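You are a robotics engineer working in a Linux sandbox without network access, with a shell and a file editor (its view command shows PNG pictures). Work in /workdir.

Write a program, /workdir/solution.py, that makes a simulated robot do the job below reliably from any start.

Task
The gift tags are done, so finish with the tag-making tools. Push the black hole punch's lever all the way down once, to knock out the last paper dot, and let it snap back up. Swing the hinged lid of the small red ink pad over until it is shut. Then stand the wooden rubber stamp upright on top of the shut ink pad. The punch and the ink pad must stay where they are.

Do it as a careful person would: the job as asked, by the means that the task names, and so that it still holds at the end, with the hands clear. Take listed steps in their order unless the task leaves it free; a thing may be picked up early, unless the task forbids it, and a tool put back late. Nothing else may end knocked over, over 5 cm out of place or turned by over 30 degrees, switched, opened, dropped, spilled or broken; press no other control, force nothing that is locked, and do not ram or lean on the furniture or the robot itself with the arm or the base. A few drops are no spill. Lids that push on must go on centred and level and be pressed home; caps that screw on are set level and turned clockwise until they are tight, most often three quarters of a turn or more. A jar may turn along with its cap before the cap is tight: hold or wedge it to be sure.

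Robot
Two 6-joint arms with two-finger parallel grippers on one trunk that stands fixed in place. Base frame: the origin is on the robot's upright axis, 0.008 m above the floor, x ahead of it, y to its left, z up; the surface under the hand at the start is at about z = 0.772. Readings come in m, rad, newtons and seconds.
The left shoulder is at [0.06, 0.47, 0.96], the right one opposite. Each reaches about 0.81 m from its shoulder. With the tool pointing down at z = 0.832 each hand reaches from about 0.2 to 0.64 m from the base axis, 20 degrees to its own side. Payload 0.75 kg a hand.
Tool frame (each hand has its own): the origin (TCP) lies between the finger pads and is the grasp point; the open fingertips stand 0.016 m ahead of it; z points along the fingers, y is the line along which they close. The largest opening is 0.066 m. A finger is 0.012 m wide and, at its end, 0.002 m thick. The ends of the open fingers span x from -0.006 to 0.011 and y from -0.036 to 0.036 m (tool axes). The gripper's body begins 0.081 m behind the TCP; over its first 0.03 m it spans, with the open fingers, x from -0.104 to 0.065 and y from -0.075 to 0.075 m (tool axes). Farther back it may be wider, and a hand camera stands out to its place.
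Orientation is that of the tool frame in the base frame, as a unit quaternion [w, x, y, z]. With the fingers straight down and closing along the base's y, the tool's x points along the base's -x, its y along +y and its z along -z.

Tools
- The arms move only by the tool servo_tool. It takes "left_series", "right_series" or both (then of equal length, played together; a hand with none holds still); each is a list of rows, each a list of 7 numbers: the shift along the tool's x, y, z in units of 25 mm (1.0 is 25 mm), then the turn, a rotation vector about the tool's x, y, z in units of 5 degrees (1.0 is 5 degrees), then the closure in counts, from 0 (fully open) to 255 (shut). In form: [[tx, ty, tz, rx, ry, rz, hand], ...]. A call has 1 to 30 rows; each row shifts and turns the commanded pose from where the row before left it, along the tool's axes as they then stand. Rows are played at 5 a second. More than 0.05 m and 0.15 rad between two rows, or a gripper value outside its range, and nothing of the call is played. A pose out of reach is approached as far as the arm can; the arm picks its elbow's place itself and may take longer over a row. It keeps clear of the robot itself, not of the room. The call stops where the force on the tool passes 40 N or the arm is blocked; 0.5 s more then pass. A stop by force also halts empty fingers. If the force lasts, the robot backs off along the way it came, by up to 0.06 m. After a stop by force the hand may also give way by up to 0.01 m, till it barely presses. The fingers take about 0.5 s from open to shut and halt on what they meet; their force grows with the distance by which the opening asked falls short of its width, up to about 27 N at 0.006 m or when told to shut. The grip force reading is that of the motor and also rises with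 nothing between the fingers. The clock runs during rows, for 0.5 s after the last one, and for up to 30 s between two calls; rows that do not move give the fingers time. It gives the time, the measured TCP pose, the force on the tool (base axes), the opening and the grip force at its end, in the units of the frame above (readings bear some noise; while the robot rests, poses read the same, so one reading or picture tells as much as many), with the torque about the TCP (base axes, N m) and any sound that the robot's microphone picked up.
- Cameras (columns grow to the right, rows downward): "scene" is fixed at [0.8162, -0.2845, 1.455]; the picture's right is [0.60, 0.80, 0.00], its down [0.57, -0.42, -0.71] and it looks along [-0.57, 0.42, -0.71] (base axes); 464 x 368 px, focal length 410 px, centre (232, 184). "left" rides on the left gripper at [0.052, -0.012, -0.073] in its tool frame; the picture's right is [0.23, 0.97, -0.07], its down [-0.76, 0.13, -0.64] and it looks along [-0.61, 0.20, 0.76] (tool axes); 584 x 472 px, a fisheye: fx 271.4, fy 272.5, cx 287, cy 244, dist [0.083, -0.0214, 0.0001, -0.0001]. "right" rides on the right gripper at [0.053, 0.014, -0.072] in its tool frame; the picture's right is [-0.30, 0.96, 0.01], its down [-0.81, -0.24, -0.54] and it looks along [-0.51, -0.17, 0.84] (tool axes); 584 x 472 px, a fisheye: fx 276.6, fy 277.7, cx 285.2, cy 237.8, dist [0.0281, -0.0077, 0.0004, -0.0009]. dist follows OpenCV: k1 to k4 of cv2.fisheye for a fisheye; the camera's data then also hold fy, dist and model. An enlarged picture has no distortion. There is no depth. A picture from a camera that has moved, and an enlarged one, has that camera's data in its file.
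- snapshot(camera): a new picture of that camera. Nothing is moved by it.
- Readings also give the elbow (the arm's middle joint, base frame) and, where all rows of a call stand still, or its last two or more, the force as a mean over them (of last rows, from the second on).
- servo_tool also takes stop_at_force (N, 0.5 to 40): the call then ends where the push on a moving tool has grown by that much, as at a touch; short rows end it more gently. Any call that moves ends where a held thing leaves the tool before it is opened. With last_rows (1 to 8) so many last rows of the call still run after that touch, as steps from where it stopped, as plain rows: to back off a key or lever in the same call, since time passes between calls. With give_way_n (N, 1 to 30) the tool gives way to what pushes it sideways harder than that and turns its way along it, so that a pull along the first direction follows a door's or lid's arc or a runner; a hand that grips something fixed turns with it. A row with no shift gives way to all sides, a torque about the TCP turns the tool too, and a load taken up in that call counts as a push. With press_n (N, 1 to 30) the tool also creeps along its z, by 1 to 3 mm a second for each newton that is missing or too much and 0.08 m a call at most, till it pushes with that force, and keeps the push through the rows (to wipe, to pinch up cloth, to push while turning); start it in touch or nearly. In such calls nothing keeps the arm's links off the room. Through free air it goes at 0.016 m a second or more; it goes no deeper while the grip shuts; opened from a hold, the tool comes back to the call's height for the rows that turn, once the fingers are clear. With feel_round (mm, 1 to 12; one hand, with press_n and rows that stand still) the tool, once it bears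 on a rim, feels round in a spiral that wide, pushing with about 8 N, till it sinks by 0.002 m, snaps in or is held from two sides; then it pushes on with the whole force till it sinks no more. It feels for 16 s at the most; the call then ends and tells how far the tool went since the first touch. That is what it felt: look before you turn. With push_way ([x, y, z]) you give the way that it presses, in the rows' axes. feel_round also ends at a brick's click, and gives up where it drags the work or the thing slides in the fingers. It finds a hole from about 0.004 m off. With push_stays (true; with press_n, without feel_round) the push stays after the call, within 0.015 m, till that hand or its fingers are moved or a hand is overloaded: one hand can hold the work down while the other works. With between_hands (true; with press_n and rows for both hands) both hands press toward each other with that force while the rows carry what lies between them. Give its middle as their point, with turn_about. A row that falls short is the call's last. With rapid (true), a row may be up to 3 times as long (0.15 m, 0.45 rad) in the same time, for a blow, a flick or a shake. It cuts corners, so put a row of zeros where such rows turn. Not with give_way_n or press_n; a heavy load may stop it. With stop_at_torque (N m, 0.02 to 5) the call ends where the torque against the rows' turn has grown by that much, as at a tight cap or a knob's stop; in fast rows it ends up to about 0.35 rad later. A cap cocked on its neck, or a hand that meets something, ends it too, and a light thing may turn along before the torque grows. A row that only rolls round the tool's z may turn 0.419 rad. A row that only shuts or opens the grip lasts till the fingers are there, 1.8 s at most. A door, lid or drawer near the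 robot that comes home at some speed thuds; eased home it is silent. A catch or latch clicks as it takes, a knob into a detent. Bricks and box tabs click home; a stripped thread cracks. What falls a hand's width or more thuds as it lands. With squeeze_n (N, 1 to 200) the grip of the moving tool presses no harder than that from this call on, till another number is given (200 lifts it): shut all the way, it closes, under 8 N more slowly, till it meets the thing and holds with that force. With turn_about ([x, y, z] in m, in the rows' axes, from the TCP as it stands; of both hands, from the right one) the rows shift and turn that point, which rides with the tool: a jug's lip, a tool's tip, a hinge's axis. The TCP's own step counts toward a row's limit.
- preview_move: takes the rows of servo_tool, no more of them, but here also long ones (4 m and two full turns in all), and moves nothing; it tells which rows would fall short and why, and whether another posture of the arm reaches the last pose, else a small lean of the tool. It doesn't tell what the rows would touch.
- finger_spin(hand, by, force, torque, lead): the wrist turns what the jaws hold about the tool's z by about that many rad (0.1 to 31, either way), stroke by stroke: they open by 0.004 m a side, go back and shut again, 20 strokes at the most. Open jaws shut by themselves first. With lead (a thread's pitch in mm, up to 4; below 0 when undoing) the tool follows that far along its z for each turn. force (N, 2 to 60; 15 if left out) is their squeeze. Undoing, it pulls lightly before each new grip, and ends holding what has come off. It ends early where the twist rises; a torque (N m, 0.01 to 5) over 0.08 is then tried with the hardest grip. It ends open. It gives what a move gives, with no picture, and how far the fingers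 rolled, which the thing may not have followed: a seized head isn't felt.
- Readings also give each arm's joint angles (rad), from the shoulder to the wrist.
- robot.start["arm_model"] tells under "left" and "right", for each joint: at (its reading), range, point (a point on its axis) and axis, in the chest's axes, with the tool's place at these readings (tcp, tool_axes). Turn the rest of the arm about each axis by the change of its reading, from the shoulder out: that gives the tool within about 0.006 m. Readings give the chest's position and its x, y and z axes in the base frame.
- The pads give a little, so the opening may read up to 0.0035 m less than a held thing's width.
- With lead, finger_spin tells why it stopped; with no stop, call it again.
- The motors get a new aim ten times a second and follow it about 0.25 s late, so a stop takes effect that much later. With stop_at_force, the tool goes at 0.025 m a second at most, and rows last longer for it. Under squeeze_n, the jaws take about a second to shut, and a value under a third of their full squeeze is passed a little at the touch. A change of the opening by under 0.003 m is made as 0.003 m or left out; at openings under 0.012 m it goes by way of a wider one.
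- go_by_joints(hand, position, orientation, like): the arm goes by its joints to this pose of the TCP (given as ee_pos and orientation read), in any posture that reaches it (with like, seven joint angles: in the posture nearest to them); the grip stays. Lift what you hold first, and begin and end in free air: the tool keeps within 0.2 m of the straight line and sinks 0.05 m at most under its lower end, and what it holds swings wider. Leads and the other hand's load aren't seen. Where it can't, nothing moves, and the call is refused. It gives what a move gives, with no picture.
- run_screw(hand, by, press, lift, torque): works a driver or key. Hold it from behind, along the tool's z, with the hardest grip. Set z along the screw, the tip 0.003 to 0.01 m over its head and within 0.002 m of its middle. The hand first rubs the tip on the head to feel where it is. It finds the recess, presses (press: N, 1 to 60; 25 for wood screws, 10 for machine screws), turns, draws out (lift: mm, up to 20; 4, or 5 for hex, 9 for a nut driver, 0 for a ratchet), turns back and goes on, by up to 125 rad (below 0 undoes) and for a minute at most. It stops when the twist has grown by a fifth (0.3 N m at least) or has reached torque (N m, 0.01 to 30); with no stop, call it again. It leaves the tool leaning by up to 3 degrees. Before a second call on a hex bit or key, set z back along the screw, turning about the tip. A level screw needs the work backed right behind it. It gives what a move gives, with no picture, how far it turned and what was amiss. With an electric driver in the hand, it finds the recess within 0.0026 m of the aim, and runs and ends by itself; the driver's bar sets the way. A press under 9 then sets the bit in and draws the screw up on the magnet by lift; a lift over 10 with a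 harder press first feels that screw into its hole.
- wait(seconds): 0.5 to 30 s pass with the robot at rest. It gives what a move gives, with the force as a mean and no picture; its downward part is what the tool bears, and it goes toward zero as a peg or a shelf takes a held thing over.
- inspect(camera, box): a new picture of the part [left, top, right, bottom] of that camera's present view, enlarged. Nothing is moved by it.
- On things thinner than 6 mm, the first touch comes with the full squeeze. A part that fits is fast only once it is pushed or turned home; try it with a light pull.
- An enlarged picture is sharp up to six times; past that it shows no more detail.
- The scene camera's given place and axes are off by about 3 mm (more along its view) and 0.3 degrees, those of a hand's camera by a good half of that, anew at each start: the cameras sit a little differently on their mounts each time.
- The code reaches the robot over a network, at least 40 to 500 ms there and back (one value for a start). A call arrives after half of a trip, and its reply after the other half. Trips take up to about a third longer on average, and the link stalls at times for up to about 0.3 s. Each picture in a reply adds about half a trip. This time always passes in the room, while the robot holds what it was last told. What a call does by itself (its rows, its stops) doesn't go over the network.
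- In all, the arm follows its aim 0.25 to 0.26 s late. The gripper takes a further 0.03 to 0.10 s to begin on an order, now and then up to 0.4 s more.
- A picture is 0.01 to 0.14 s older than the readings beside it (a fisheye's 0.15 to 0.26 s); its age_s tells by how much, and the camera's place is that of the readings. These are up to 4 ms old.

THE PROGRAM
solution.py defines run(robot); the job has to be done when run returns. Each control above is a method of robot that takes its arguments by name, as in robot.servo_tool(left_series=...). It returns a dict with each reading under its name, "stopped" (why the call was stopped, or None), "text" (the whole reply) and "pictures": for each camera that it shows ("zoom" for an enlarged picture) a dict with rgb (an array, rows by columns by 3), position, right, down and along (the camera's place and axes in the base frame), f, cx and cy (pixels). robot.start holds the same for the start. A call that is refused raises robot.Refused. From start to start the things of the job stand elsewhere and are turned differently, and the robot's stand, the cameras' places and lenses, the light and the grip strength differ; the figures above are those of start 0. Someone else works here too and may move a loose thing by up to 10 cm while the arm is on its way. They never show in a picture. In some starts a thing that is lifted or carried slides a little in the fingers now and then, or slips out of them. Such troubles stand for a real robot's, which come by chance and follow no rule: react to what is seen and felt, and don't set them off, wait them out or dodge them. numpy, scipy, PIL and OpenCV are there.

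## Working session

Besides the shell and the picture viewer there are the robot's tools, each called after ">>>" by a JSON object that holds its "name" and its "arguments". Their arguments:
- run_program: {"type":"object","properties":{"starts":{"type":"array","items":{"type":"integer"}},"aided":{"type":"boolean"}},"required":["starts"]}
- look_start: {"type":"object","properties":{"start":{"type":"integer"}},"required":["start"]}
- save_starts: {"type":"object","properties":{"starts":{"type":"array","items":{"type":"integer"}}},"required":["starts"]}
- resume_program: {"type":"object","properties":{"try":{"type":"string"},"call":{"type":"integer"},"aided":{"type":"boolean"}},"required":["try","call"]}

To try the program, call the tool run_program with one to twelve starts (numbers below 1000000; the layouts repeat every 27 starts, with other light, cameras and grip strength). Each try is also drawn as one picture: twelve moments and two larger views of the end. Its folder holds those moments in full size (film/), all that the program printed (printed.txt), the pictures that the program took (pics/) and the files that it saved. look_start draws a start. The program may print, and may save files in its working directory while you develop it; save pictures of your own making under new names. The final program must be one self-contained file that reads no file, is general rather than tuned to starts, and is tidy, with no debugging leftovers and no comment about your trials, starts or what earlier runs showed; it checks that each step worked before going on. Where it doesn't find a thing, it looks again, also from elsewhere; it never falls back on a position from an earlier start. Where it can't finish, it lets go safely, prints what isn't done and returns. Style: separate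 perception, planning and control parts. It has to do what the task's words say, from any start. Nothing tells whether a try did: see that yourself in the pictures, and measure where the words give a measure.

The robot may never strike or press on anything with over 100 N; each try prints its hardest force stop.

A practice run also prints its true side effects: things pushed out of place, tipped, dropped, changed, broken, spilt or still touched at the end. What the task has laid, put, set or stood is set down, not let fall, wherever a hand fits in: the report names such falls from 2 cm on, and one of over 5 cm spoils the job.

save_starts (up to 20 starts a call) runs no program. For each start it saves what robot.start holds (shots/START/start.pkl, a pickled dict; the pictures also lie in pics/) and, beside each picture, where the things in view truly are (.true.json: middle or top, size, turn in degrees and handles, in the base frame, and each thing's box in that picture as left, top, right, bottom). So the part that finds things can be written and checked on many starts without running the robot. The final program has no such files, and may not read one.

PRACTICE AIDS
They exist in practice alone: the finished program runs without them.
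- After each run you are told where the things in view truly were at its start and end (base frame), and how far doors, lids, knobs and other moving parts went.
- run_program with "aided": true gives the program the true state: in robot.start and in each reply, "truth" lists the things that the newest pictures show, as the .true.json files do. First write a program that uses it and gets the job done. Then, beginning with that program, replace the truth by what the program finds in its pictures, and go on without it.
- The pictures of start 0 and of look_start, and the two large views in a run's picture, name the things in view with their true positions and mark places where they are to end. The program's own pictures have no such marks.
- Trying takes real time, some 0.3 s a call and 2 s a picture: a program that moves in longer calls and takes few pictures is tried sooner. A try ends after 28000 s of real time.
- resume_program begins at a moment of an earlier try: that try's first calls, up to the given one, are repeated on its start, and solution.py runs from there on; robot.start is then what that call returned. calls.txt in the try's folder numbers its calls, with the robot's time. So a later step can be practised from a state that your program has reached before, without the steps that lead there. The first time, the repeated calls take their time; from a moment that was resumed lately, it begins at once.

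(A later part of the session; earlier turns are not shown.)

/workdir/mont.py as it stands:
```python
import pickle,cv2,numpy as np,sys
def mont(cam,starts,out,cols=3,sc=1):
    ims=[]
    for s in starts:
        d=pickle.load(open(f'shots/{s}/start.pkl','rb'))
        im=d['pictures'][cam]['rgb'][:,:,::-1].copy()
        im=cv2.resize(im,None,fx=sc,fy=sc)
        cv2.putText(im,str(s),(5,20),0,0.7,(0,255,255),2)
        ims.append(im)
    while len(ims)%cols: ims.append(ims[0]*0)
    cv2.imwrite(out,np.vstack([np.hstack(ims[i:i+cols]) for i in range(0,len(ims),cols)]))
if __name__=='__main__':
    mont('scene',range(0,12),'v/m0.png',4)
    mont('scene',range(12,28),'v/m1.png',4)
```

View /workdir/v/m0.png

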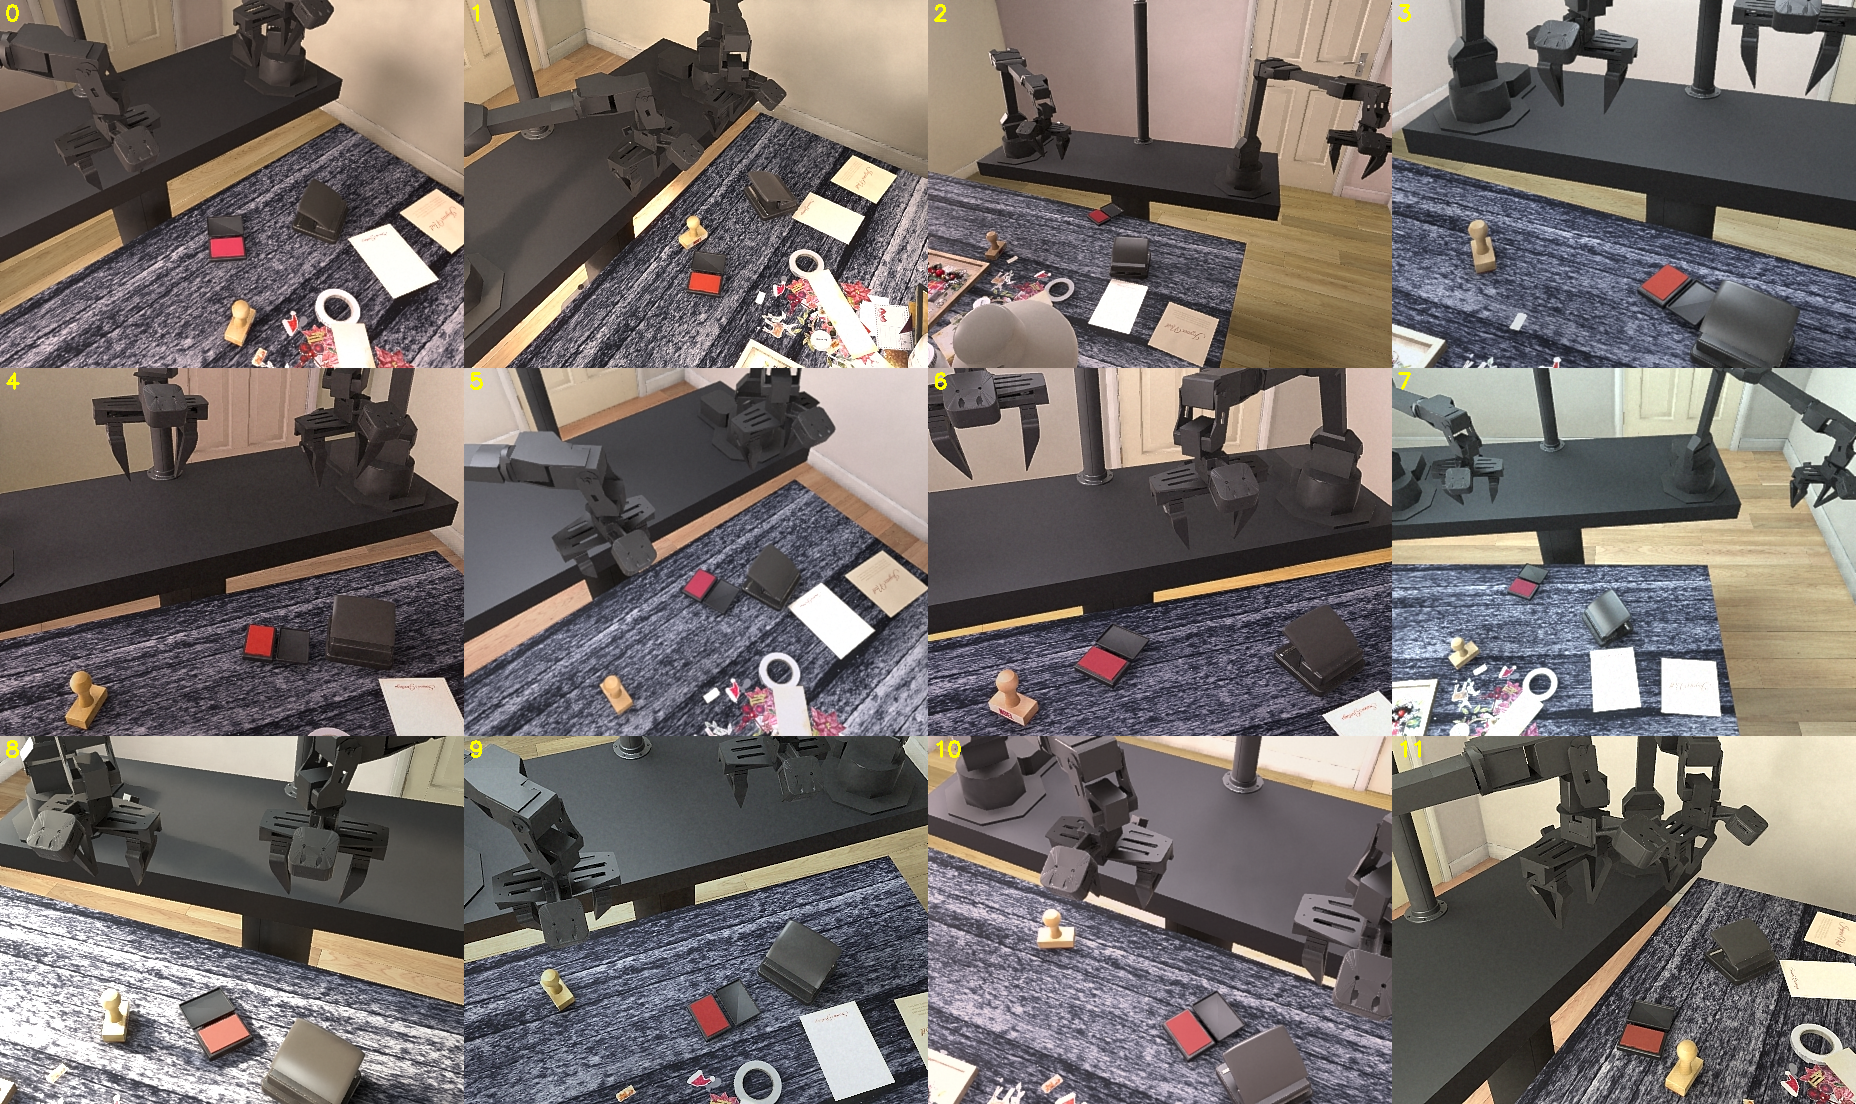

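View /workdir/v/m1.png

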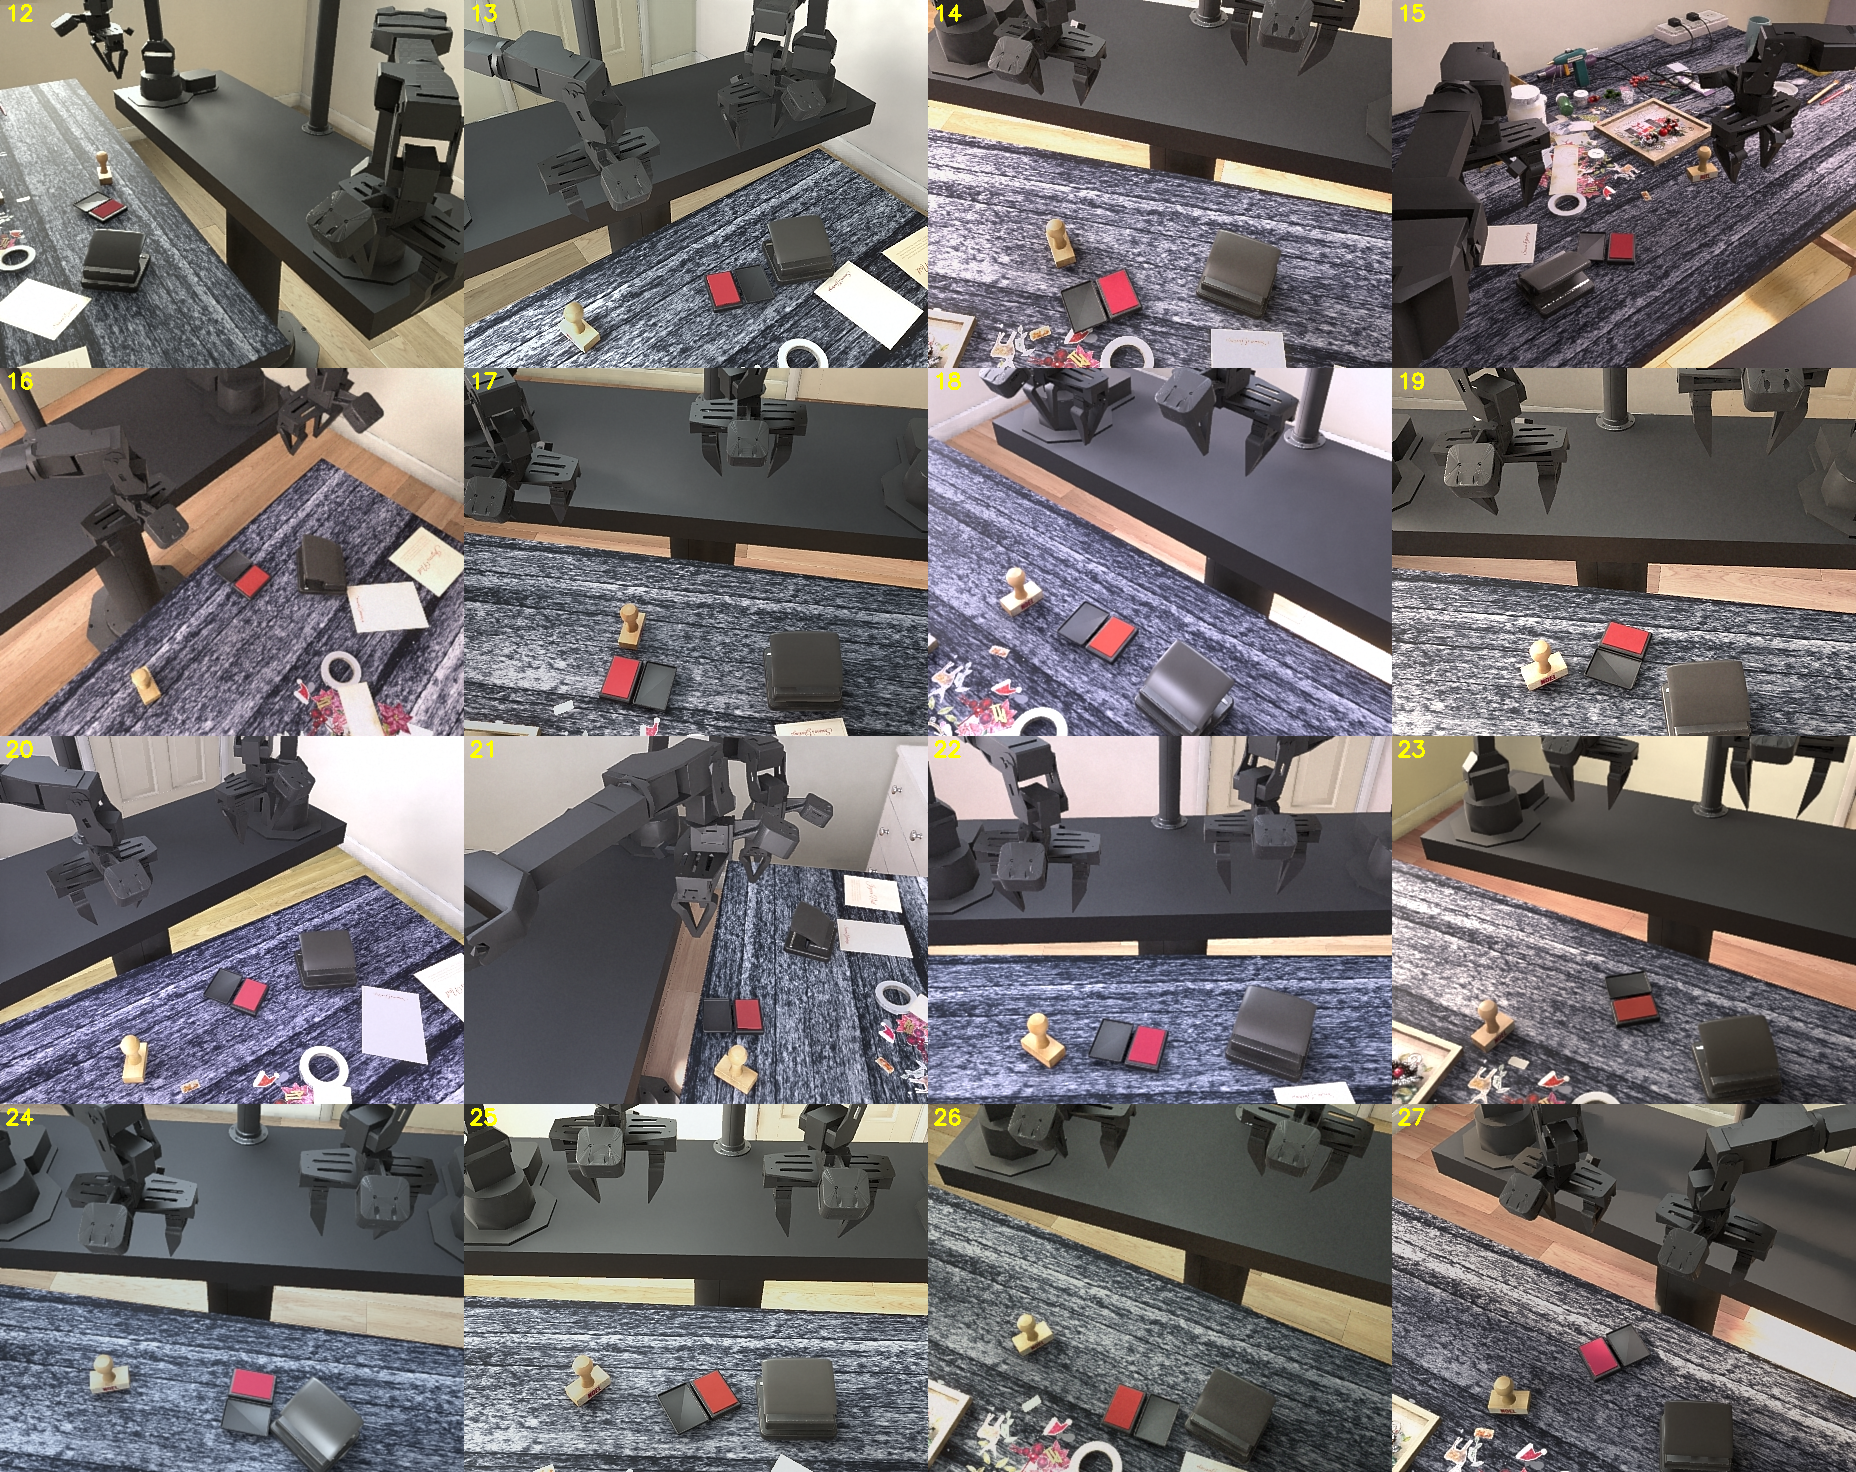

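```bash
cd /workdir; python3 -c "
from mont import *
mont('left',range(0,9),'v/m2.png',3)
mont('right',range(0,9),'v/m3.png',3)
"
python3 - <<'E'
import json
A={}
for s in range(40):
    T={}
    for c in ['scene','left','right']:
        for t in json.load(open(f'/workdir/shots/{s}/pics/000_{c}.true.json'))['things']:
            T[t['name']]=t
    for n,t in T.items(): A.setdefault(n,[]).append(t)
import numpy as np
for n,l in A.items():
    c=np.array([t['centre'] for t in l]); print(n,len(l),c.min(0),c.max(0),l[0].get('size'))
E
```

```text
hole punch lever 40 [0.404 0.08  0.826] [0.54  0.265 0.846] None
ink pad lid 40 [ 0.284 -0.119  0.781] [0.555 0.155 0.8  ] None
rubber stamp 40 [ 0.315 -0.282  0.81 ] [ 0.597 -0.027  0.828] [0.062, 0.032, 0.078]
red ink pad 40 [ 0.332 -0.116  0.779] [0.532 0.125 0.797] [0.075, 0.052, 0.016]
hole punch 39 [0.41  0.08  0.789] [0.548 0.26  0.807] [0.107, 0.098, 0.035]
fox card 39 [ 0.534 -0.278  0.771] [ 0.676 -0.024  0.79 ] [0.03, 0.014, 0.001]
paper hat cutout 38 [ 0.553 -0.163  0.772] [0.688 0.034 0.79 ] [0.041, 0.028, 0.002]
frosted paper sprig 36 [ 0.581 -0.232  0.771] [ 0.726 -0.031  0.789] [0.05, 0.024, 0.0]
paper deer cutout 27 [ 0.604 -0.251  0.772] [ 0.697 -0.047  0.789] [0.066, 0.036, 0.0]
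plywood sledge shape 32 [ 0.586 -0.141  0.773] [0.73  0.061 0.791] [0.035, 0.016, 0.003]
paper baubles cutout 32 [ 0.603 -0.176  0.772] [0.704 0.027 0.79 ] [0.057, 0.051, 0.002]
paper poinsettia 33 [ 0.606 -0.123  0.771] [0.732 0.061 0.79 ] [0.05, 0.049, 0.0]
foam tape roll 34 [ 0.573 -0.073  0.775] [0.715 0.127 0.794] [0.078, 0.078, 0.009]
paper snowball cutout 13 [ 0.621 -0.107  0.771] [0.723 0.041 0.789] [0.027, 0.021, 0.0]
greeting card 25 [0.559 0.09  0.771] [0.698 0.301 0.789] [0.105, 0.148, 0.0]
small paper poinsettia 8 [ 0.648 -0.103  0.774] [0.707 0.042 0.79 ] [0.021, 0.02, 0.0]
patterned paper sheet 6 [0.568 0.272 0.776] [0.701 0.45  0.788] None
paper leaf sprig 4 [ 0.688 -0.165  0.784] [ 0.711 -0.033  0.786] [0.038, 0.024, 0.0]
clear wrapper 1 [ 0.584 -0.428  0.789] [ 0.584 -0.428  0.789] None
paper leaf 3 [ 0.654 -0.131  0.778] [ 0.671 -0.075  0.786] [0.023, 0.009, 0.002]
Christmas frame 1 [ 0.709 -0.282  0.798] [ 0.709 -0.282  0.798] [0.218, 0.218, 0.029]
paper reindeer cutout 2 [ 0.681 -0.108  0.785] [0.684 0.023 0.787] [0.096, 0.057, 0.0]
snow flake jar lid 2 [ 0.707 -0.153  0.79 ] [ 0.713 -0.019  0.792] [0.041, 0.04, 0.011]
```

View /workdir/v/m2.png

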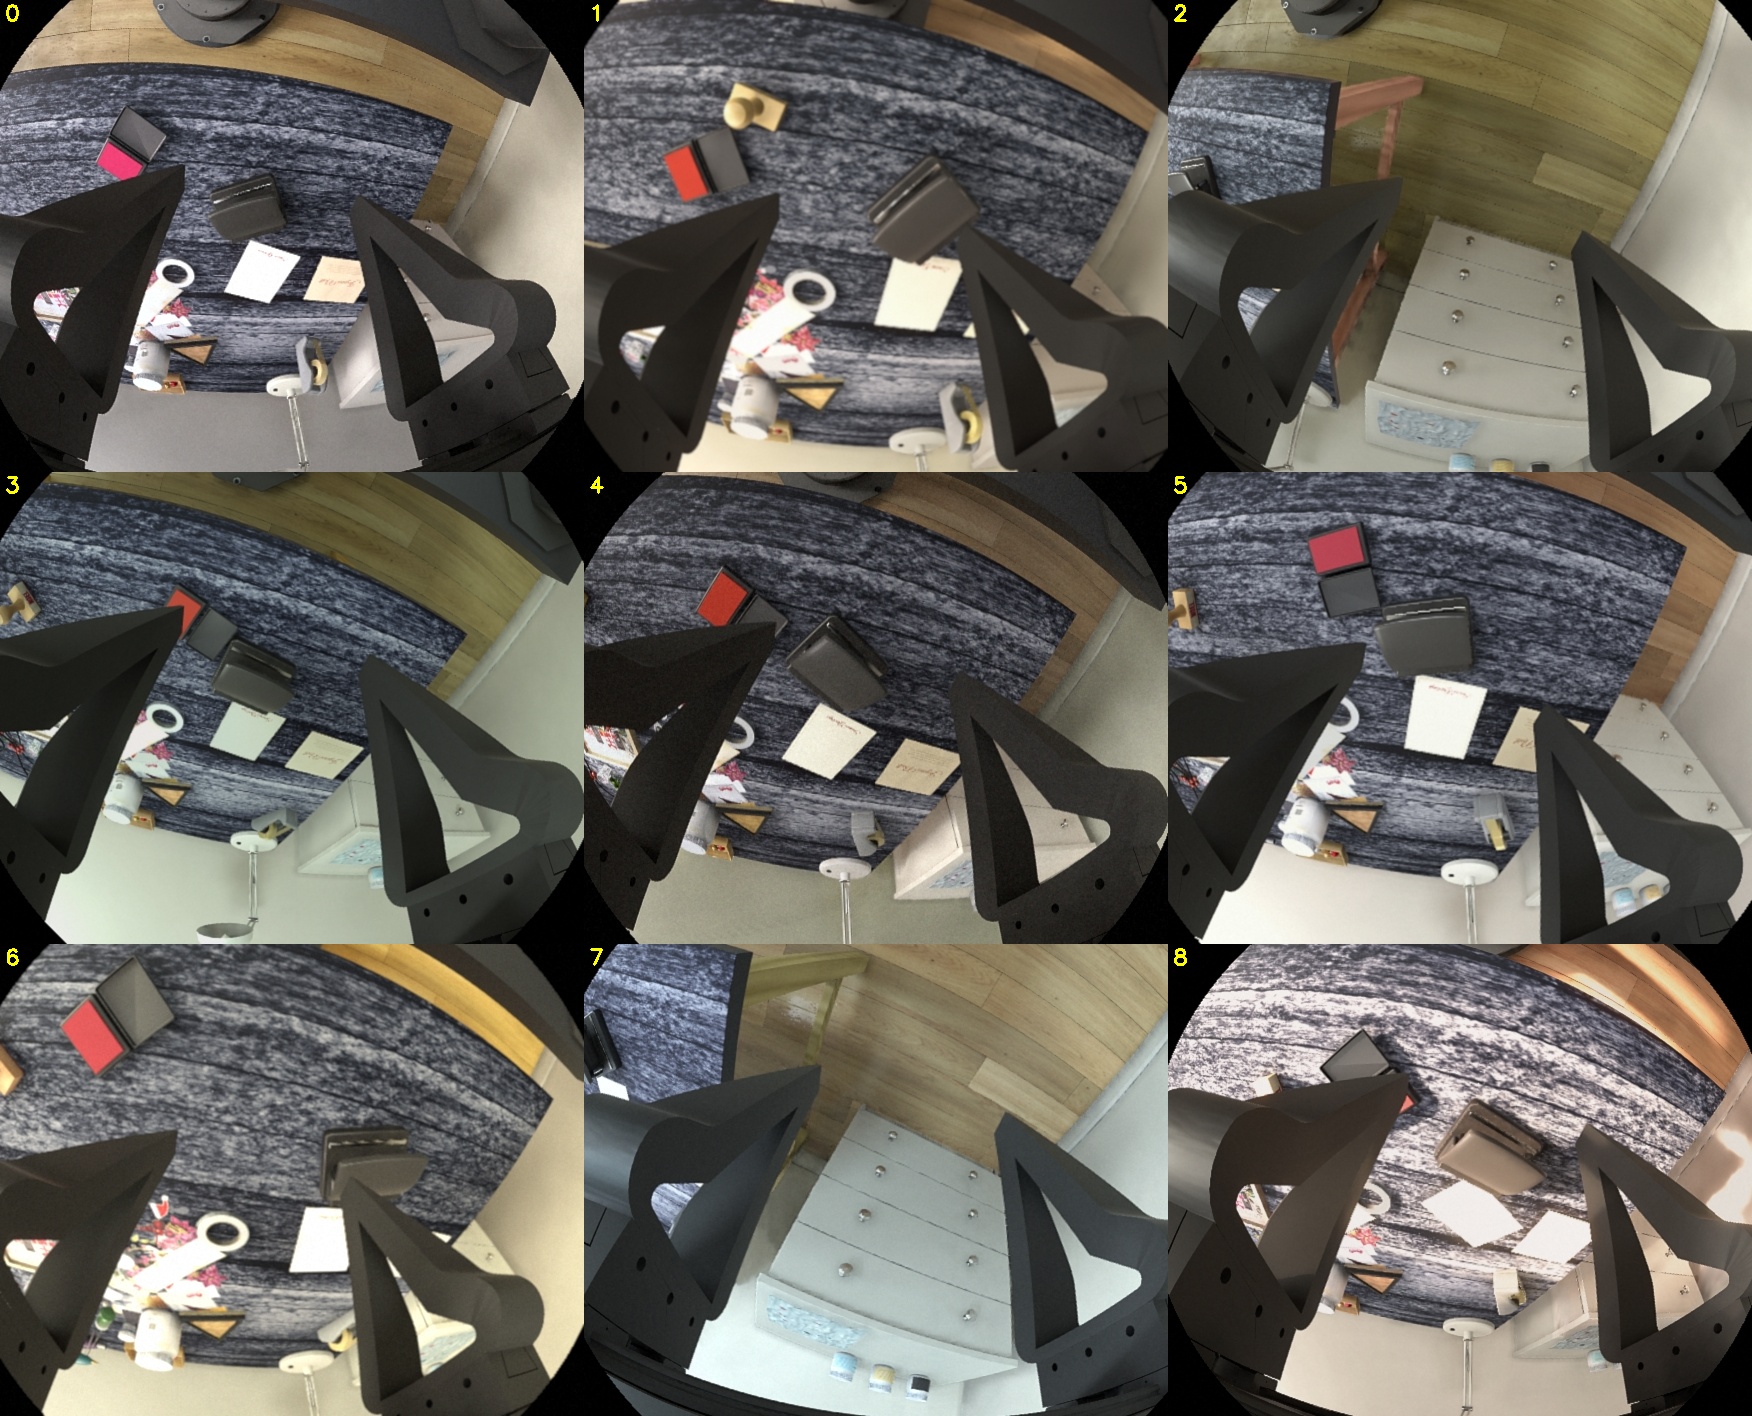

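```bash
cd /workdir; cat > solution.py <<'E'
import numpy as np, pickle, cv2
def run(robot):
    s=robot.start
    print(list(s.keys()))
    print(str(s['truth'])[:600])
    T=s['truth']
    p=s['pictures']['scene']
    things=T['things'] if isinstance(T,dict) and 'things' in T else T
    out=[]
    for t in things:
        if t['name'] in('hole punch lever','ink pad lid','rubber stamp'):
            c=np.array(t['pivot'] if t['name']=='ink pad lid' else t['centre'])-p['position']
            z=c@p['along']
            u=p['cx']+p['f']*(c@p['right'])/z; v=p['cy']+p['f']*(c@p['down'])/z
            h=p['f']*0.08/z
            box=[int(max(0,u-h)),int(max(0,v-h)),int(min(464,u+h)),int(min(368,v+h))]
            r=robot.inspect(camera='scene',box=box)
            print(box,r['text'][:300],{k:(v if k!='rgb' else v.shape) for k,v in r['pictures']['zoom'].items()})
    for rows in ([[0,0,0,0,0,0,0]],[[0,0,1,0,0,0,0]],[[0,0,0,0,0,0,0]],[[0,0,0,0,0,0,0]],[[0,0,-1,0,0,0,0]],[[0,0,0,0,0,0,255]]):
        r=robot.servo_tool(right_series=rows)
        print(rows,r['t'],r['right_ee_pos'],r['right_orientation'],r['right_force'],r['right_grip_width'],list(r['pictures']))
    print(r['text'])
    r=robot.snapshot(camera='right'); print(r['text'], r.keys())
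    r=robot.preview_move(right_series=[[-20,0,0,0,0,0,0]]); print(r)
E
```

```text
(no output)
```

>>> {"name": "run_program", "arguments": {"starts": [0,6,12,15], "aided": true}}

```text
start 0: the program ran to its end; ended at 8 s after 11 calls; force stops 0; side effects: none; picture: runs/003_start0/film.png
truly, at the start (base frame, m): hole punch lever middle [0.469, 0.212, 0.826], turned to -0.0 degrees (shut 0.0, open 16.0); ink pad lid middle [0.375, 0.037, 0.783], turned to -0.0 degrees (shut 0.0, open 180.0); rubber stamp middle [0.566, -0.07, 0.811], turned 119.0 degrees; red ink pad middle [0.423, 0.008, 0.78], turned 58.0 degrees; hole punch middle [0.478, 0.217, 0.79], turned -63.0 degrees; fox card middle [0.625, -0.076, 0.773], turned -68.0 degrees; paper hat cutout middle [0.614, 0.007, 0.773], turned 100.0 degrees; frosted paper sprig middle [0.654, -0.069, 0.772], turned 47.0 degrees; paper deer cutout middle [0.678, -0.087, 0.773], turned 25.0 degrees; plywood sledge shape middle [0.659, 0.022, 0.775], turned 71.0 degrees; paper baubles cutout middle [0.675, -0.012, 0.774], turned -129.0 degrees; paper poinsettia middle [0.661, 0.025, 0.772], turned 64.0 degrees; foam tape roll middle [0.645, 0.089, 0.777], turned -88.0 degrees; paper snowball cutout middle [0.693, 0.0, 0.773], turned 13.0 degrees
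truly, at the end (base frame, m): hole punch lever middle [0.469, 0.212, 0.826], turned to -0.0 degrees (shut 0.0, open 16.0); ink pad lid middle [0.375, 0.037, 0.783], turned to -0.0 degrees (shut 0.0, open 180.0); rubber stamp middle [0.566, -0.07, 0.811], turned 119.0 degrees; red ink pad middle [0.423, 0.008, 0.78], turned 58.0 degrees; hole punch middle [0.478, 0.217, 0.79], turned -63.0 degrees; fox card middle [0.625, -0.076, 0.773], turned -68.0 degrees; paper hat cutout middle [0.614, 0.007, 0.773], turned 100.0 degrees; frosted paper sprig middle [0.654, -0.069, 0.772], turned 47.0 degrees; plywood sledge shape middle [0.659, 0.022, 0.775], turned 71.0 degrees; paper baubles cutout middle [0.675, -0.012, 0.774], turned -129.0 degrees; paper poinsettia middle [0.661, 0.025, 0.772], turned 64.0 degrees; foam tape roll middle [0.645, 0.089, 0.777], turned -88.0 degrees; paper snowball cutout middle [0.693, 0.0, 0.773], turned 13.0 degrees
truly, parts that move: hole punch lever turns from 0 (shut) to 16 (open) degrees: -0 at the start, -0 to -0 on the way, -0 at the end; ink pad lid turns from 0 (shut) to 180 (open) degrees: -0 at the start, -0 to -0 on the way, -0 at the end
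0001, 0.96]
chest axes: [[1.0, 0.0, 0.0], [0.0, 1.0, 0.0], [0.0, 0.0, 1.0]]
taken dict_keys(['stopped', 'text', 'taken', 'truth', 'pictures'])
{'stopped': None, 'text': 'right hand would fall short: row 1 (row 1: the arm is stretched; short by 0.323 m and 0.0 rad; no clear posture reaches the last pose from here)', 'right hand would fall short': 'row 1 (row 1: the arm is stretched; short by 0.323 m and 0.0 rad; no clear posture reaches the last pose from here)', 'truth': [{'name': 'hole punch lever', 'centre': [0.469, 0.212, 0.826], 'handles': [[0.447, 0.201, 0.839]], 'moves': 'turns', 'axis': [0.46, -0.89, 0.0], 'pivot': [0.502, 0.229, 0.804], 'now': -0.0, 'shut_open': [0.0, 16.0]}, {'name': 'ink pad lid', 'centre': [0.375, 0.037, 0.783], 'moves': 'turns', 'axis': [0.53, 0.85, 0.0], 'pivot': [0.398, 0.023, 0.785], 'now': -0.0, 'shut_open': [0.0, 180.0]}, {'name': 'rubber stamp', 'centre': [0.566, -0.07, 0.811], 'size': [0.062, 0.032, 0.078], 'yaw': 119.0, 'tilt': 0, 'foot_top_z': [0.772, 0.85]}, {'name': 'red ink pad', 'centre': [0.423, 0.008, 0.78], 'size': [0.075, 0.052, 0.016], 'yaw': 58.0, 'tilt': 0, 'foot_top_z': [0.772, 0.788]}, {'name': 'hole punch', 'centre': [0.478, 0.217, 0.79], 'size': [0.107, 0.098, 0.035], 'yaw': -63.0, 'tilt': 0, 'foot_top_z': [0.772, 0.808]}, {'name': 'fox card', 'centre': [0.625, -0.076, 0.773], 'size': [0.03, 0.014, 0.001], 'yaw': -68.0, 'tilt': 1, 'foot_top_z': [0.772, 0.774]}, {'name': 'paper hat cutout', 'centre': [0.614, 0.007, 0.773], 'size': [0.041, 0.028, 0.002], 'yaw': 100.0, 'tilt': 0, 'foot_top_z': [0.772, 0.774]}, {'name': 'frosted paper sprig', 'centre': [0.654, -0.069, 0.772], 'size': [0.05, 0.024, 0.0], 'yaw': 47.0, 'tilt': 0, 'foot_top_z': [0.772, 0.772]}, {'name': 'plywood sledge shape', 'centre': [0.659, 0.022, 0.775],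 'size': [0.035, 0.016, 0.003], 'yaw': 71.0, 'tilt': 6, 'foot_top_z': [0.772, 0.777]}, {'name': 'paper baubles cutout', 'centre': [0.675, -0.012, 0.774], 'size': [0.057, 0.051, 0.002], 'yaw': -129.0, 'tilt': 2, 'foot_top_z': [0.772, 0.776]}, {'name': 'paper poinsettia', 'centre': [0.661, 0.025, 0.772], 'size': [0.05, 0.049, 0.0], 'yaw': 64.0, 'tilt': 0, 'foot_top_z': [0.772, 0.772]}, {'name': 'foam tape roll', 'centre': [0.645, 0.089, 0.777], 'size': [0.078, 0.078, 0.009], 'yaw': -88.0, 'tilt': 0, 'foot_top_z': [0.772, 0.781]}, {'name': 'paper snowball cutout', 'centre': [0.693, 0.0, 0.773], 'size': [0.027, 0.021, 0.0], 'yaw': 13.0, 'tilt': 1, 'foot_top_z': [0.772, 0.773]}], 'pictures': {}}

start 6: the program ran to its end; ended at 6 s after 11 calls; force stops 0; side effects: none; picture: runs/003_start6/film.png
truly, at the start (base frame, m): hole punch lever middle [0.43, 0.233, 0.844], turned to -0.0 degrees (shut 0.0, open 16.0); ink pad lid middle [0.316, -0.053, 0.8], turned to -0.0 degrees (shut 0.0, open 180.0); rubber stamp middle [0.396, -0.231, 0.828], turned 47.0 degrees; red ink pad middle [0.355, -0.094, 0.797], turned 44.0 degrees; hole punch middle [0.439, 0.236, 0.807], turned -72.0 degrees; paper hat cutout middle [0.57, -0.008, 0.79], turned 135.0 degrees; foam tape roll middle [0.595, 0.084, 0.794], turned -92.0 degrees; plywood sledge shape middle [0.605, 0.016, 0.791], turned 68.0 degrees; paper poinsettia middle [0.608, 0.019, 0.789], turned 61.0 degrees; paper poinsettia middle [0.625, 0.034, 0.79], turned -16.0 degrees; paper baubles cutout middle [0.619, -0.019, 0.79], turned -132.0 degrees; frosted paper sprig middle [0.595, -0.075, 0.789], turned 44.0 degrees; paper poinsettia middle [0.639, 0.012, 0.79], turned -3.0 degrees;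 paper snowball cutout middle [0.638, -0.008, 0.789], turned 10.0 degrees; greeting card middle [0.594, 0.252, 0.789], turned -82.0 degrees; small paper poinsettia middle [0.648, -0.008, 0.79], turned 86.0 degrees
truly, at the end (base frame, m): hole punch lever middle [0.43, 0.233, 0.844], turned to -0.0 degrees (shut 0.0, open 16.0); ink pad lid middle [0.316, -0.053, 0.8], turned to -0.0 degrees (shut 0.0, open 180.0); rubber stamp middle [0.396, -0.231, 0.828], turned 47.0 degrees; red ink pad middle [0.355, -0.094, 0.797], turned 44.0 degrees; hole punch middle [0.439, 0.236, 0.807], turned -72.0 degrees; paper hat cutout middle [0.57, -0.008, 0.79], turned 135.0 degrees; foam tape roll middle [0.595, 0.084, 0.794], turned -92.0 degrees; plywood sledge shape middle [0.605, 0.016, 0.791], turned 68.0 degrees; paper poinsettia middle [0.608, 0.019, 0.789], turned 61.0 degrees; paper poinsettia middle [0.625, 0.034, 0.79], turned -16.0 degrees; paper baubles cutout middle [0.619, -0.019, 0.79], turned -132.0 degrees; paper poinsettia middle [0.639, 0.012, 0.79], turned -3.0 degrees; paper snowball cutout middle [0.638, -0.008, 0.789], turned 10.0 degrees; greeting card middle [0.594, 0.252, 0.789], turned -82.0 degrees; small paper poinsettia middle [0.648, -0.008, 0.79], turned 86.0 degrees; paper leaf middle [0.645, -0.051, 0.79], turned -37.0 degrees
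truly, parts that move: hole punch lever turns from 0 (shut) to 16 (open) degrees: -0 at the start, -0 to -0 on the way, -0 at the end; ink pad lid turns from 0 (shut) to 180 (open) degrees: -0 at the start, -0 to -0 on the way, -0 at the end
ches the last pose from here)', 'truth': [{'name': 'hole punch lever', 'centre': [0.43, 0.233, 0.844], 'handles': [[0.406, 0.226, 0.858]], 'moves': 'turns', 'axis': [0.31, -0.95, 0.0], 'pivot': [0.465, 0.245, 0.821], 'now': -0.0, 'shut_open': [0.0, 16.0]}, {'name': 'ink pad lid', 'centre': [0.316, -0.053, 0.8], 'moves': 'turns', 'axis': [0.72, 0.69, 0.0], 'pivot': [0.335, -0.073, 0.802], 'now': -0.0, 'shut_open': [0.0, 180.0]}, {'name': 'rubber stamp', 'centre': [0.396, -0.231, 0.828], 'size': [0.062, 0.032, 0.078], 'yaw': 47.0, 'tilt': 0, 'foot_top_z': [0.789, 0.867]}, {'name': 'red ink pad', 'centre': [0.355, -0.094, 0.797], 'size': [0.075, 0.052, 0.016], 'yaw': 44.0, 'tilt': 0, 'foot_top_z': [0.789, 0.805]}, {'name': 'hole punch', 'centre': [0.439, 0.236, 0.807], 'size': [0.11, 0.1, 0.036], 'yaw': -72.0, 'tilt': 0, 'foot_top_z': [0.789, 0.825]}, {'name': 'paper hat cutout', 'centre': [0.57, -0.008, 0.79], 'size': [0.04, 0.028, 0.002], 'yaw': 135.0, 'tilt': 0, 'foot_top_z': [0.789, 0.791]}, {'name': 'foam tape roll', 'centre': [0.595, 0.084, 0.794], 'size': [0.075, 0.075, 0.009], 'yaw': -92.0, 'tilt': 0, 'foot_top_z': [0.789, 0.798]}, {'name': 'plywood sledge shape', 'centre': [0.605, 0.016, 0.791], 'size': [0.032, 0.015, 0.003], 'yaw': 68.0, 'tilt': 3, 'foot_top_z': [0.789, 0.794]}, {'name': 'paper poinsettia', 'centre': [0.608, 0.019, 0.789], 'size': [0.047, 0.047, 0.0], 'yaw': 61.0, 'tilt': 0, 'foot_top_z': [0.789, 0.789]}, {'name': 'paper poinsettia', 'centre': [0.625, 0.034, 0.79], 'size': [0.047, 0.034, 0.0], 'yaw': -16.0, 'tilt':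 2, 'foot_top_z': [0.789, 0.79]}, {'name': 'paper baubles cutout', 'centre': [0.619, -0.019, 0.79], 'size': [0.057, 0.051, 0.002], 'yaw': -132.0, 'tilt': 2, 'foot_top_z': [0.788, 0.792]}, {'name': 'paper poinsettia', 'centre': [0.639, 0.012, 0.79], 'size': [0.044, 0.043, 0.0], 'yaw': -3.0, 'tilt': 1, 'foot_top_z': [0.789, 0.79]}, {'name': 'paper snowball cutout', 'centre': [0.638, -0.008, 0.789], 'size': [0.028, 0.021, 0.0], 'yaw': 10.0, 'tilt': 1, 'foot_top_z': [0.789, 0.79]}, {'name': 'greeting card', 'centre': [0.594, 0.252, 0.789], 'size': [0.105, 0.148, 0.0], 'yaw': -82.0, 'tilt': 0, 'foot_top_z': [0.789, 0.789]}, {'name': 'small paper poinsettia', 'centre': [0.648, -0.008, 0.79], 'size': [0.021, 0.02, 0.0], 'yaw': 86.0, 'tilt': 1, 'foot_top_z': [0.79, 0.79]}, {'name': 'paper leaf', 'centre': [0.645, -0.051, 0.79], 'size': [0.021, 0.009, 0.002], 'yaw': -37.0, 'tilt': 0, 'foot_top_z': [0.789, 0.791]}], 'pictures': {}}

start 12: the program ran to its end; ended at 7 s after 11 calls; force stops 0; side effects: none; picture: runs/003_start12/film.png
truly, at the start (base frame, m): hole punch lever middle [0.476, 0.222, 0.839], turned to -0.0 degrees (shut 0.0, open 16.0); ink pad lid middle [0.444, -0.031, 0.793], turned to -0.0 degrees (shut 0.0, open 180.0); rubber stamp middle [0.378, -0.135, 0.822], turned 76.0 degrees; red ink pad middle [0.425, 0.023, 0.791], turned -160.0 degrees; fox card middle [0.578, -0.145, 0.783], turned 178.0 degrees; frosted paper sprig middle [0.637, -0.074, 0.783], turned 42.0 degrees; paper hat cutout middle [0.621, -0.006, 0.784], turned 85.0 degrees; paper deer cutout middle [0.659, -0.094, 0.784], turned 20.0 degrees
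truly, at the end (base frame, m): hole punch lever middle [0.476, 0.222, 0.839], turned to -0.0 degrees (shut 0.0, open 16.0); ink pad lid middle [0.444, -0.031, 0.793], turned to -0.0 degrees (shut 0.0, open 180.0); rubber stamp middle [0.378, -0.135, 0.822], turned 76.0 degrees; red ink pad middle [0.425, 0.023, 0.791], turned -160.0 degrees; fox card middle [0.578, -0.145, 0.783], turned 178.0 degrees; frosted paper sprig middle [0.637, -0.074, 0.783], turned 42.0 degrees; paper hat cutout middle [0.621, -0.006, 0.784], turned 85.0 degrees; paper deer cutout middle [0.659, -0.094, 0.784], turned 20.0 degrees
truly, parts that move: hole punch lever turns from 0 (shut) to 16 (open) degrees: -0 at the start, -0 to -0 on the way, -0 at the end; ink pad lid turns from 0 (shut) to 180 (open) degrees: -0 at the start, -0 to -0 on the way, -0 at the end
7246, 1.0607]
left_orientation: [-0.013, 0.0, 1.0, -0.014]
left_force: [2.2, -0.2, 1.5]
left_mean force: [1.56, 0.53, 1.46]
left_torque: [-0.02, 0.18, 0.0]
left_grip_width: 0.066
left_finger_force: 0.0
left_joint angles: [-0.773, 0.044, 0.0, 1.517, 0.002, 1.62, -0.773]
left_elbow: [0.112, 0.521, 1.2569]
right_ee_pos: [0.32, -0.1527, 1.0556]
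right_orientation: [-0.005, 0.0, 1.0, -0.007]
right_force: [-1.7, -3.4, -2.3]
right_mean force: [-3.41, -4.58, -4.15]
right_torque: [-0.19, 0.07, 0.03]
right_grip_width: 0.0
right_finger_force: 24.0
right_joint angles: [0.885, 0.185, 0.0, 1.347, 0.0, 1.628, 0.885]
right_elbow: [0.1321, -0.3821, 1.244]
right joints allow a turn about the tool's z of: [2.094, -3.84]
chest position: [-0.0002, 0.0, 0.96]
chest axes: [[1.0, 0.0, 0.0], [0.0, 1.0, 0.0], [0.0, 0.0, 1.0]]
taken dict_keys(['stopped', 'text', 'taken', 'truth', 'pictures'])
{'stopped': None, 'text': 'right hand would fall short: row 1 (row 1: the arm is stretched; short by 0.34 m and 0.0 rad; no clear posture reaches the last pose from here)', 'right hand would fall short': 'row 1 (row 1: the arm is stretched; short by 0.34 m and 0.0 rad; no clear posture reaches the last pose from here)', 'truth': [{'name': 'hole punch lever', 'centre': [0.476, 0.222, 0.839], 'handles': [[0.459, 0.202, 0.853]], 'moves': 'turns', 'axis': [0.77, -0.64, 0.0], 'pivot': [0.5, 0.251, 0.816], 'now': -0.0, 'shut_open': [0.0, 16.0]}, {'name': 'ink pad lid', 'centre': [0.444, -0.031, 0.793], 'moves': 'turns', 'axis': [-0.94, -0.34, 0.0], 'pivot': [0.435, -0.005, 0.796], 'now': -0.0, 'shut_open': [0.0, 180.0]}, {'name': 'rubber stamp', 'centre': [0.378, -0.135, 0.822], 'size': [0.062, 0.032, 0.078], 'yaw': 76.0, 'tilt': 0, 'foot_top_z': [0.783, 0.861]}, {'name': 'red ink pad', 'centre': [0.425, 0.023, 0.791], 'size': [0.075, 0.052, 0.016], 'yaw': -160.0, 'tilt': 0, 'foot_top_z': [0.783, 0.799]}, {'name': 'fox card', 'centre': [0.578, -0.145, 0.783], 'size': [0.03, 0.014, 0.001], 'yaw': 178.0, 'tilt': 180, 'foot_top_z': [0.783, 0.784]}, {'name': 'frosted paper sprig', 'centre': [0.637, -0.074, 0.783], 'size': [0.051, 0.025, 0.0], 'yaw': 42.0,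 'tilt': 0, 'foot_top_z': [0.783, 0.783]}, {'name': 'paper hat cutout', 'centre': [0.621, -0.006, 0.784], 'size': [0.039, 0.027, 0.002], 'yaw': 85.0, 'tilt': 0, 'foot_top_z': [0.783, 0.785]}, {'name': 'paper deer cutout', 'centre': [0.659, -0.094, 0.784], 'size': [0.069, 0.037, 0.0], 'yaw': 20.0, 'tilt': 1, 'foot_top_z': [0.783, 0.785]}], 'pictures': {}}

start 15: the program ran to its end; ended at 6 s after 11 calls; force stops 0; side effects: none; picture: runs/003_start15/film.png
truly, at the start (base frame, m): hole punch lever middle [0.449, 0.196, 0.842], turned to -0.0 degrees (shut 0.0, open 16.0); ink pad lid middle [0.505, 0.099, 0.798], turned to -0.0 degrees (shut 0.0, open 180.0); rubber stamp middle [0.574, -0.225, 0.827], turned -103.0 degrees; red ink pad middle [0.473, 0.052, 0.796], turned -35.0 degrees; hole punch middle [0.459, 0.197, 0.805], turned -84.0 degrees; greeting card middle [0.617, 0.244, 0.788], turned -29.0 degrees; fox card middle [0.585, -0.081, 0.788], turned -13.0 degrees; patterned paper sheet middle [0.608, 0.421, 0.788], its own corners [[0.54, 0.483, 0.788], [0.545, 0.353, 0.788], [0.675, 0.358, 0.788], [0.67, 0.488, 0.788]], 100% lying open; paper hat cutout middle [0.637, -0.017, 0.788], turned 121.0 degrees; foam tape roll middle [0.645, 0.077, 0.792], turned -84.0 degrees; frosted paper sprig middle [0.667, -0.08, 0.788], turned 52.0 degrees; plywood sledge shape middle [0.664, 0.012, 0.79], turned 76.0 degrees; paper poinsettia middle [0.667, 0.015, 0.788], turned 69.0 degrees; paper baubles cutout middle [0.683, -0.021, 0.789], turned -124.0 degrees; paper deer cutout middle [0.692, -0.096, 0.789], turned 30.0 degrees; paper poinsettia middle [0.682, 0.032, 0.788], turned -8.0 degrees
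truly, at the end (base frame, m): hole punch lever middle [0.449, 0.196, 0.842], turned to -0.0 degrees (shut 0.0, open 16.0); ink pad lid middle [0.505, 0.099, 0.798], turned to -0.0 degrees (shut 0.0, open 180.0); rubber stamp middle [0.574, -0.225, 0.827], turned -103.0 degrees; red ink pad middle [0.473, 0.052, 0.796], turned -35.0 degrees; hole punch middle [0.459, 0.197, 0.805], turned -84.0 degrees; greeting card middle [0.617, 0.244, 0.788], turned -29.0 degrees; fox card middle [0.585, -0.081, 0.788], turned -13.0 degrees; patterned paper sheet middle [0.608, 0.421, 0.788], its own corners [[0.54, 0.483, 0.788], [0.545, 0.353, 0.788], [0.675, 0.358, 0.788], [0.67, 0.488, 0.788]], 100% lying open; paper hat cutout middle [0.637, -0.017, 0.788], turned 121.0 degrees; foam tape roll middle [0.645, 0.077, 0.792], turned -84.0 degrees; frosted paper sprig middle [0.667, -0.08, 0.788], turned 52.0 degrees; plywood sledge shape middle [0.664, 0.012, 0.79], turned 76.0 degrees; paper poinsettia middle [0.667, 0.015, 0.788], turned 69.0 degrees; paper baubles cutout middle [0.683, -0.021, 0.789], turned -124.0 degrees; paper deer cutout middle [0.692, -0.096, 0.789], turned 30.0 degrees; paper poinsettia middle [0.682, 0.032, 0.788], turned -8.0 degrees
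truly, parts that move: hole punch lever turns from 0 (shut) to 16 (open) degrees: -0 at the start, -0 to -0 on the way, -0 at the end; ink pad lid turns from 0 (shut) to 180 (open) degrees: -0 at the start, -0 to -0 on the way, -0 at the end
 [0.1, -0.99, 0.0], 'pivot': [0.486, 0.2, 0.819], 'now': -0.0, 'shut_open': [0.0, 16.0]}, {'name': 'ink pad lid', 'centre': [0.505, 0.099, 0.798], 'moves': 'turns', 'axis': [0.82, -0.57, 0.0], 'pivot': [0.489, 0.076, 0.8], 'now': -0.0, 'shut_open': [0.0, 180.0]}, {'name': 'rubber stamp', 'centre': [0.574, -0.225, 0.827], 'size': [0.062, 0.032, 0.078], 'yaw': -103.0, 'tilt': 0, 'foot_top_z': [0.788, 0.866]}, {'name': 'red ink pad', 'centre': [0.473, 0.052, 0.796], 'size': [0.075, 0.052, 0.016], 'yaw': -35.0, 'tilt': 0, 'foot_top_z': [0.788, 0.804]}, {'name': 'hole punch', 'centre': [0.459, 0.197, 0.805], 'size': [0.107, 0.098, 0.035], 'yaw': -84.0, 'tilt': 0, 'foot_top_z': [0.788, 0.823]}, {'name': 'greeting card', 'centre': [0.617, 0.244, 0.788], 'size': [0.105, 0.148, 0.0], 'yaw': -29.0, 'tilt': 0, 'foot_top_z': [0.788, 0.788]}, {'name': 'fox card', 'centre': [0.585, -0.081, 0.788], 'size': [0.03, 0.014, 0.001], 'yaw': -13.0, 'tilt': 0, 'foot_top_z': [0.788, 0.789]}, {'name': 'patterned paper sheet', 'centre': [0.608, 0.421, 0.788], 'corners': [[0.67, 0.488, 0.788], [0.54, 0.483, 0.788], [0.545, 0.353, 0.788], [0.675, 0.358, 0.788]], 'top_z': 0.789, 'own_corners': [[0.54, 0.483, 0.788], [0.545, 0.353, 0.788], [0.675, 0.358, 0.788], [0.67, 0.488, 0.788]], 'lies_open': 1.0}, {'name': 'paper hat cutout', 'centre': [0.637, -0.017, 0.788], 'size': [0.041, 0.028, 0.002], 'yaw': 121.0, 'tilt': 0, 'foot_top_z': [0.788, 0.789]}, {'name': 'foam tape roll', 'centre': [0.645, 0.077, 0.792], 'size': [0.079, 0.079, 0.009], 'yaw': -84.0, 'tilt':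 0, 'foot_top_z': [0.788, 0.797]}, {'name': 'frosted paper sprig', 'centre': [0.667, -0.08, 0.788], 'size': [0.048, 0.023, 0.0], 'yaw': 52.0, 'tilt': 0, 'foot_top_z': [0.788, 0.788]}, {'name': 'plywood sledge shape', 'centre': [0.664, 0.012, 0.79], 'size': [0.034, 0.016, 0.003], 'yaw': 76.0, 'tilt': 6, 'foot_top_z': [0.788, 0.793]}, {'name': 'paper poinsettia', 'centre': [0.667, 0.015, 0.788], 'size': [0.05, 0.05, 0.0], 'yaw': 69.0, 'tilt': 0, 'foot_top_z': [0.788, 0.788]}, {'name': 'paper baubles cutout', 'centre': [0.683, -0.021, 0.789], 'size': [0.059, 0.052, 0.002], 'yaw': -124.0, 'tilt': 2, 'foot_top_z': [0.787, 0.791]}, {'name': 'paper deer cutout', 'centre': [0.692, -0.096, 0.789], 'size': [0.07, 0.038, 0.0], 'yaw': 30.0, 'tilt': 1, 'foot_top_z': [0.788, 0.79]}, {'name': 'paper poinsettia', 'centre': [0.682, 0.032, 0.788], 'size': [0.046, 0.034, 0.0], 'yaw': -8.0, 'tilt': 2, 'foot_top_z': [0.788, 0.789]}], 'pictures': {}}
```

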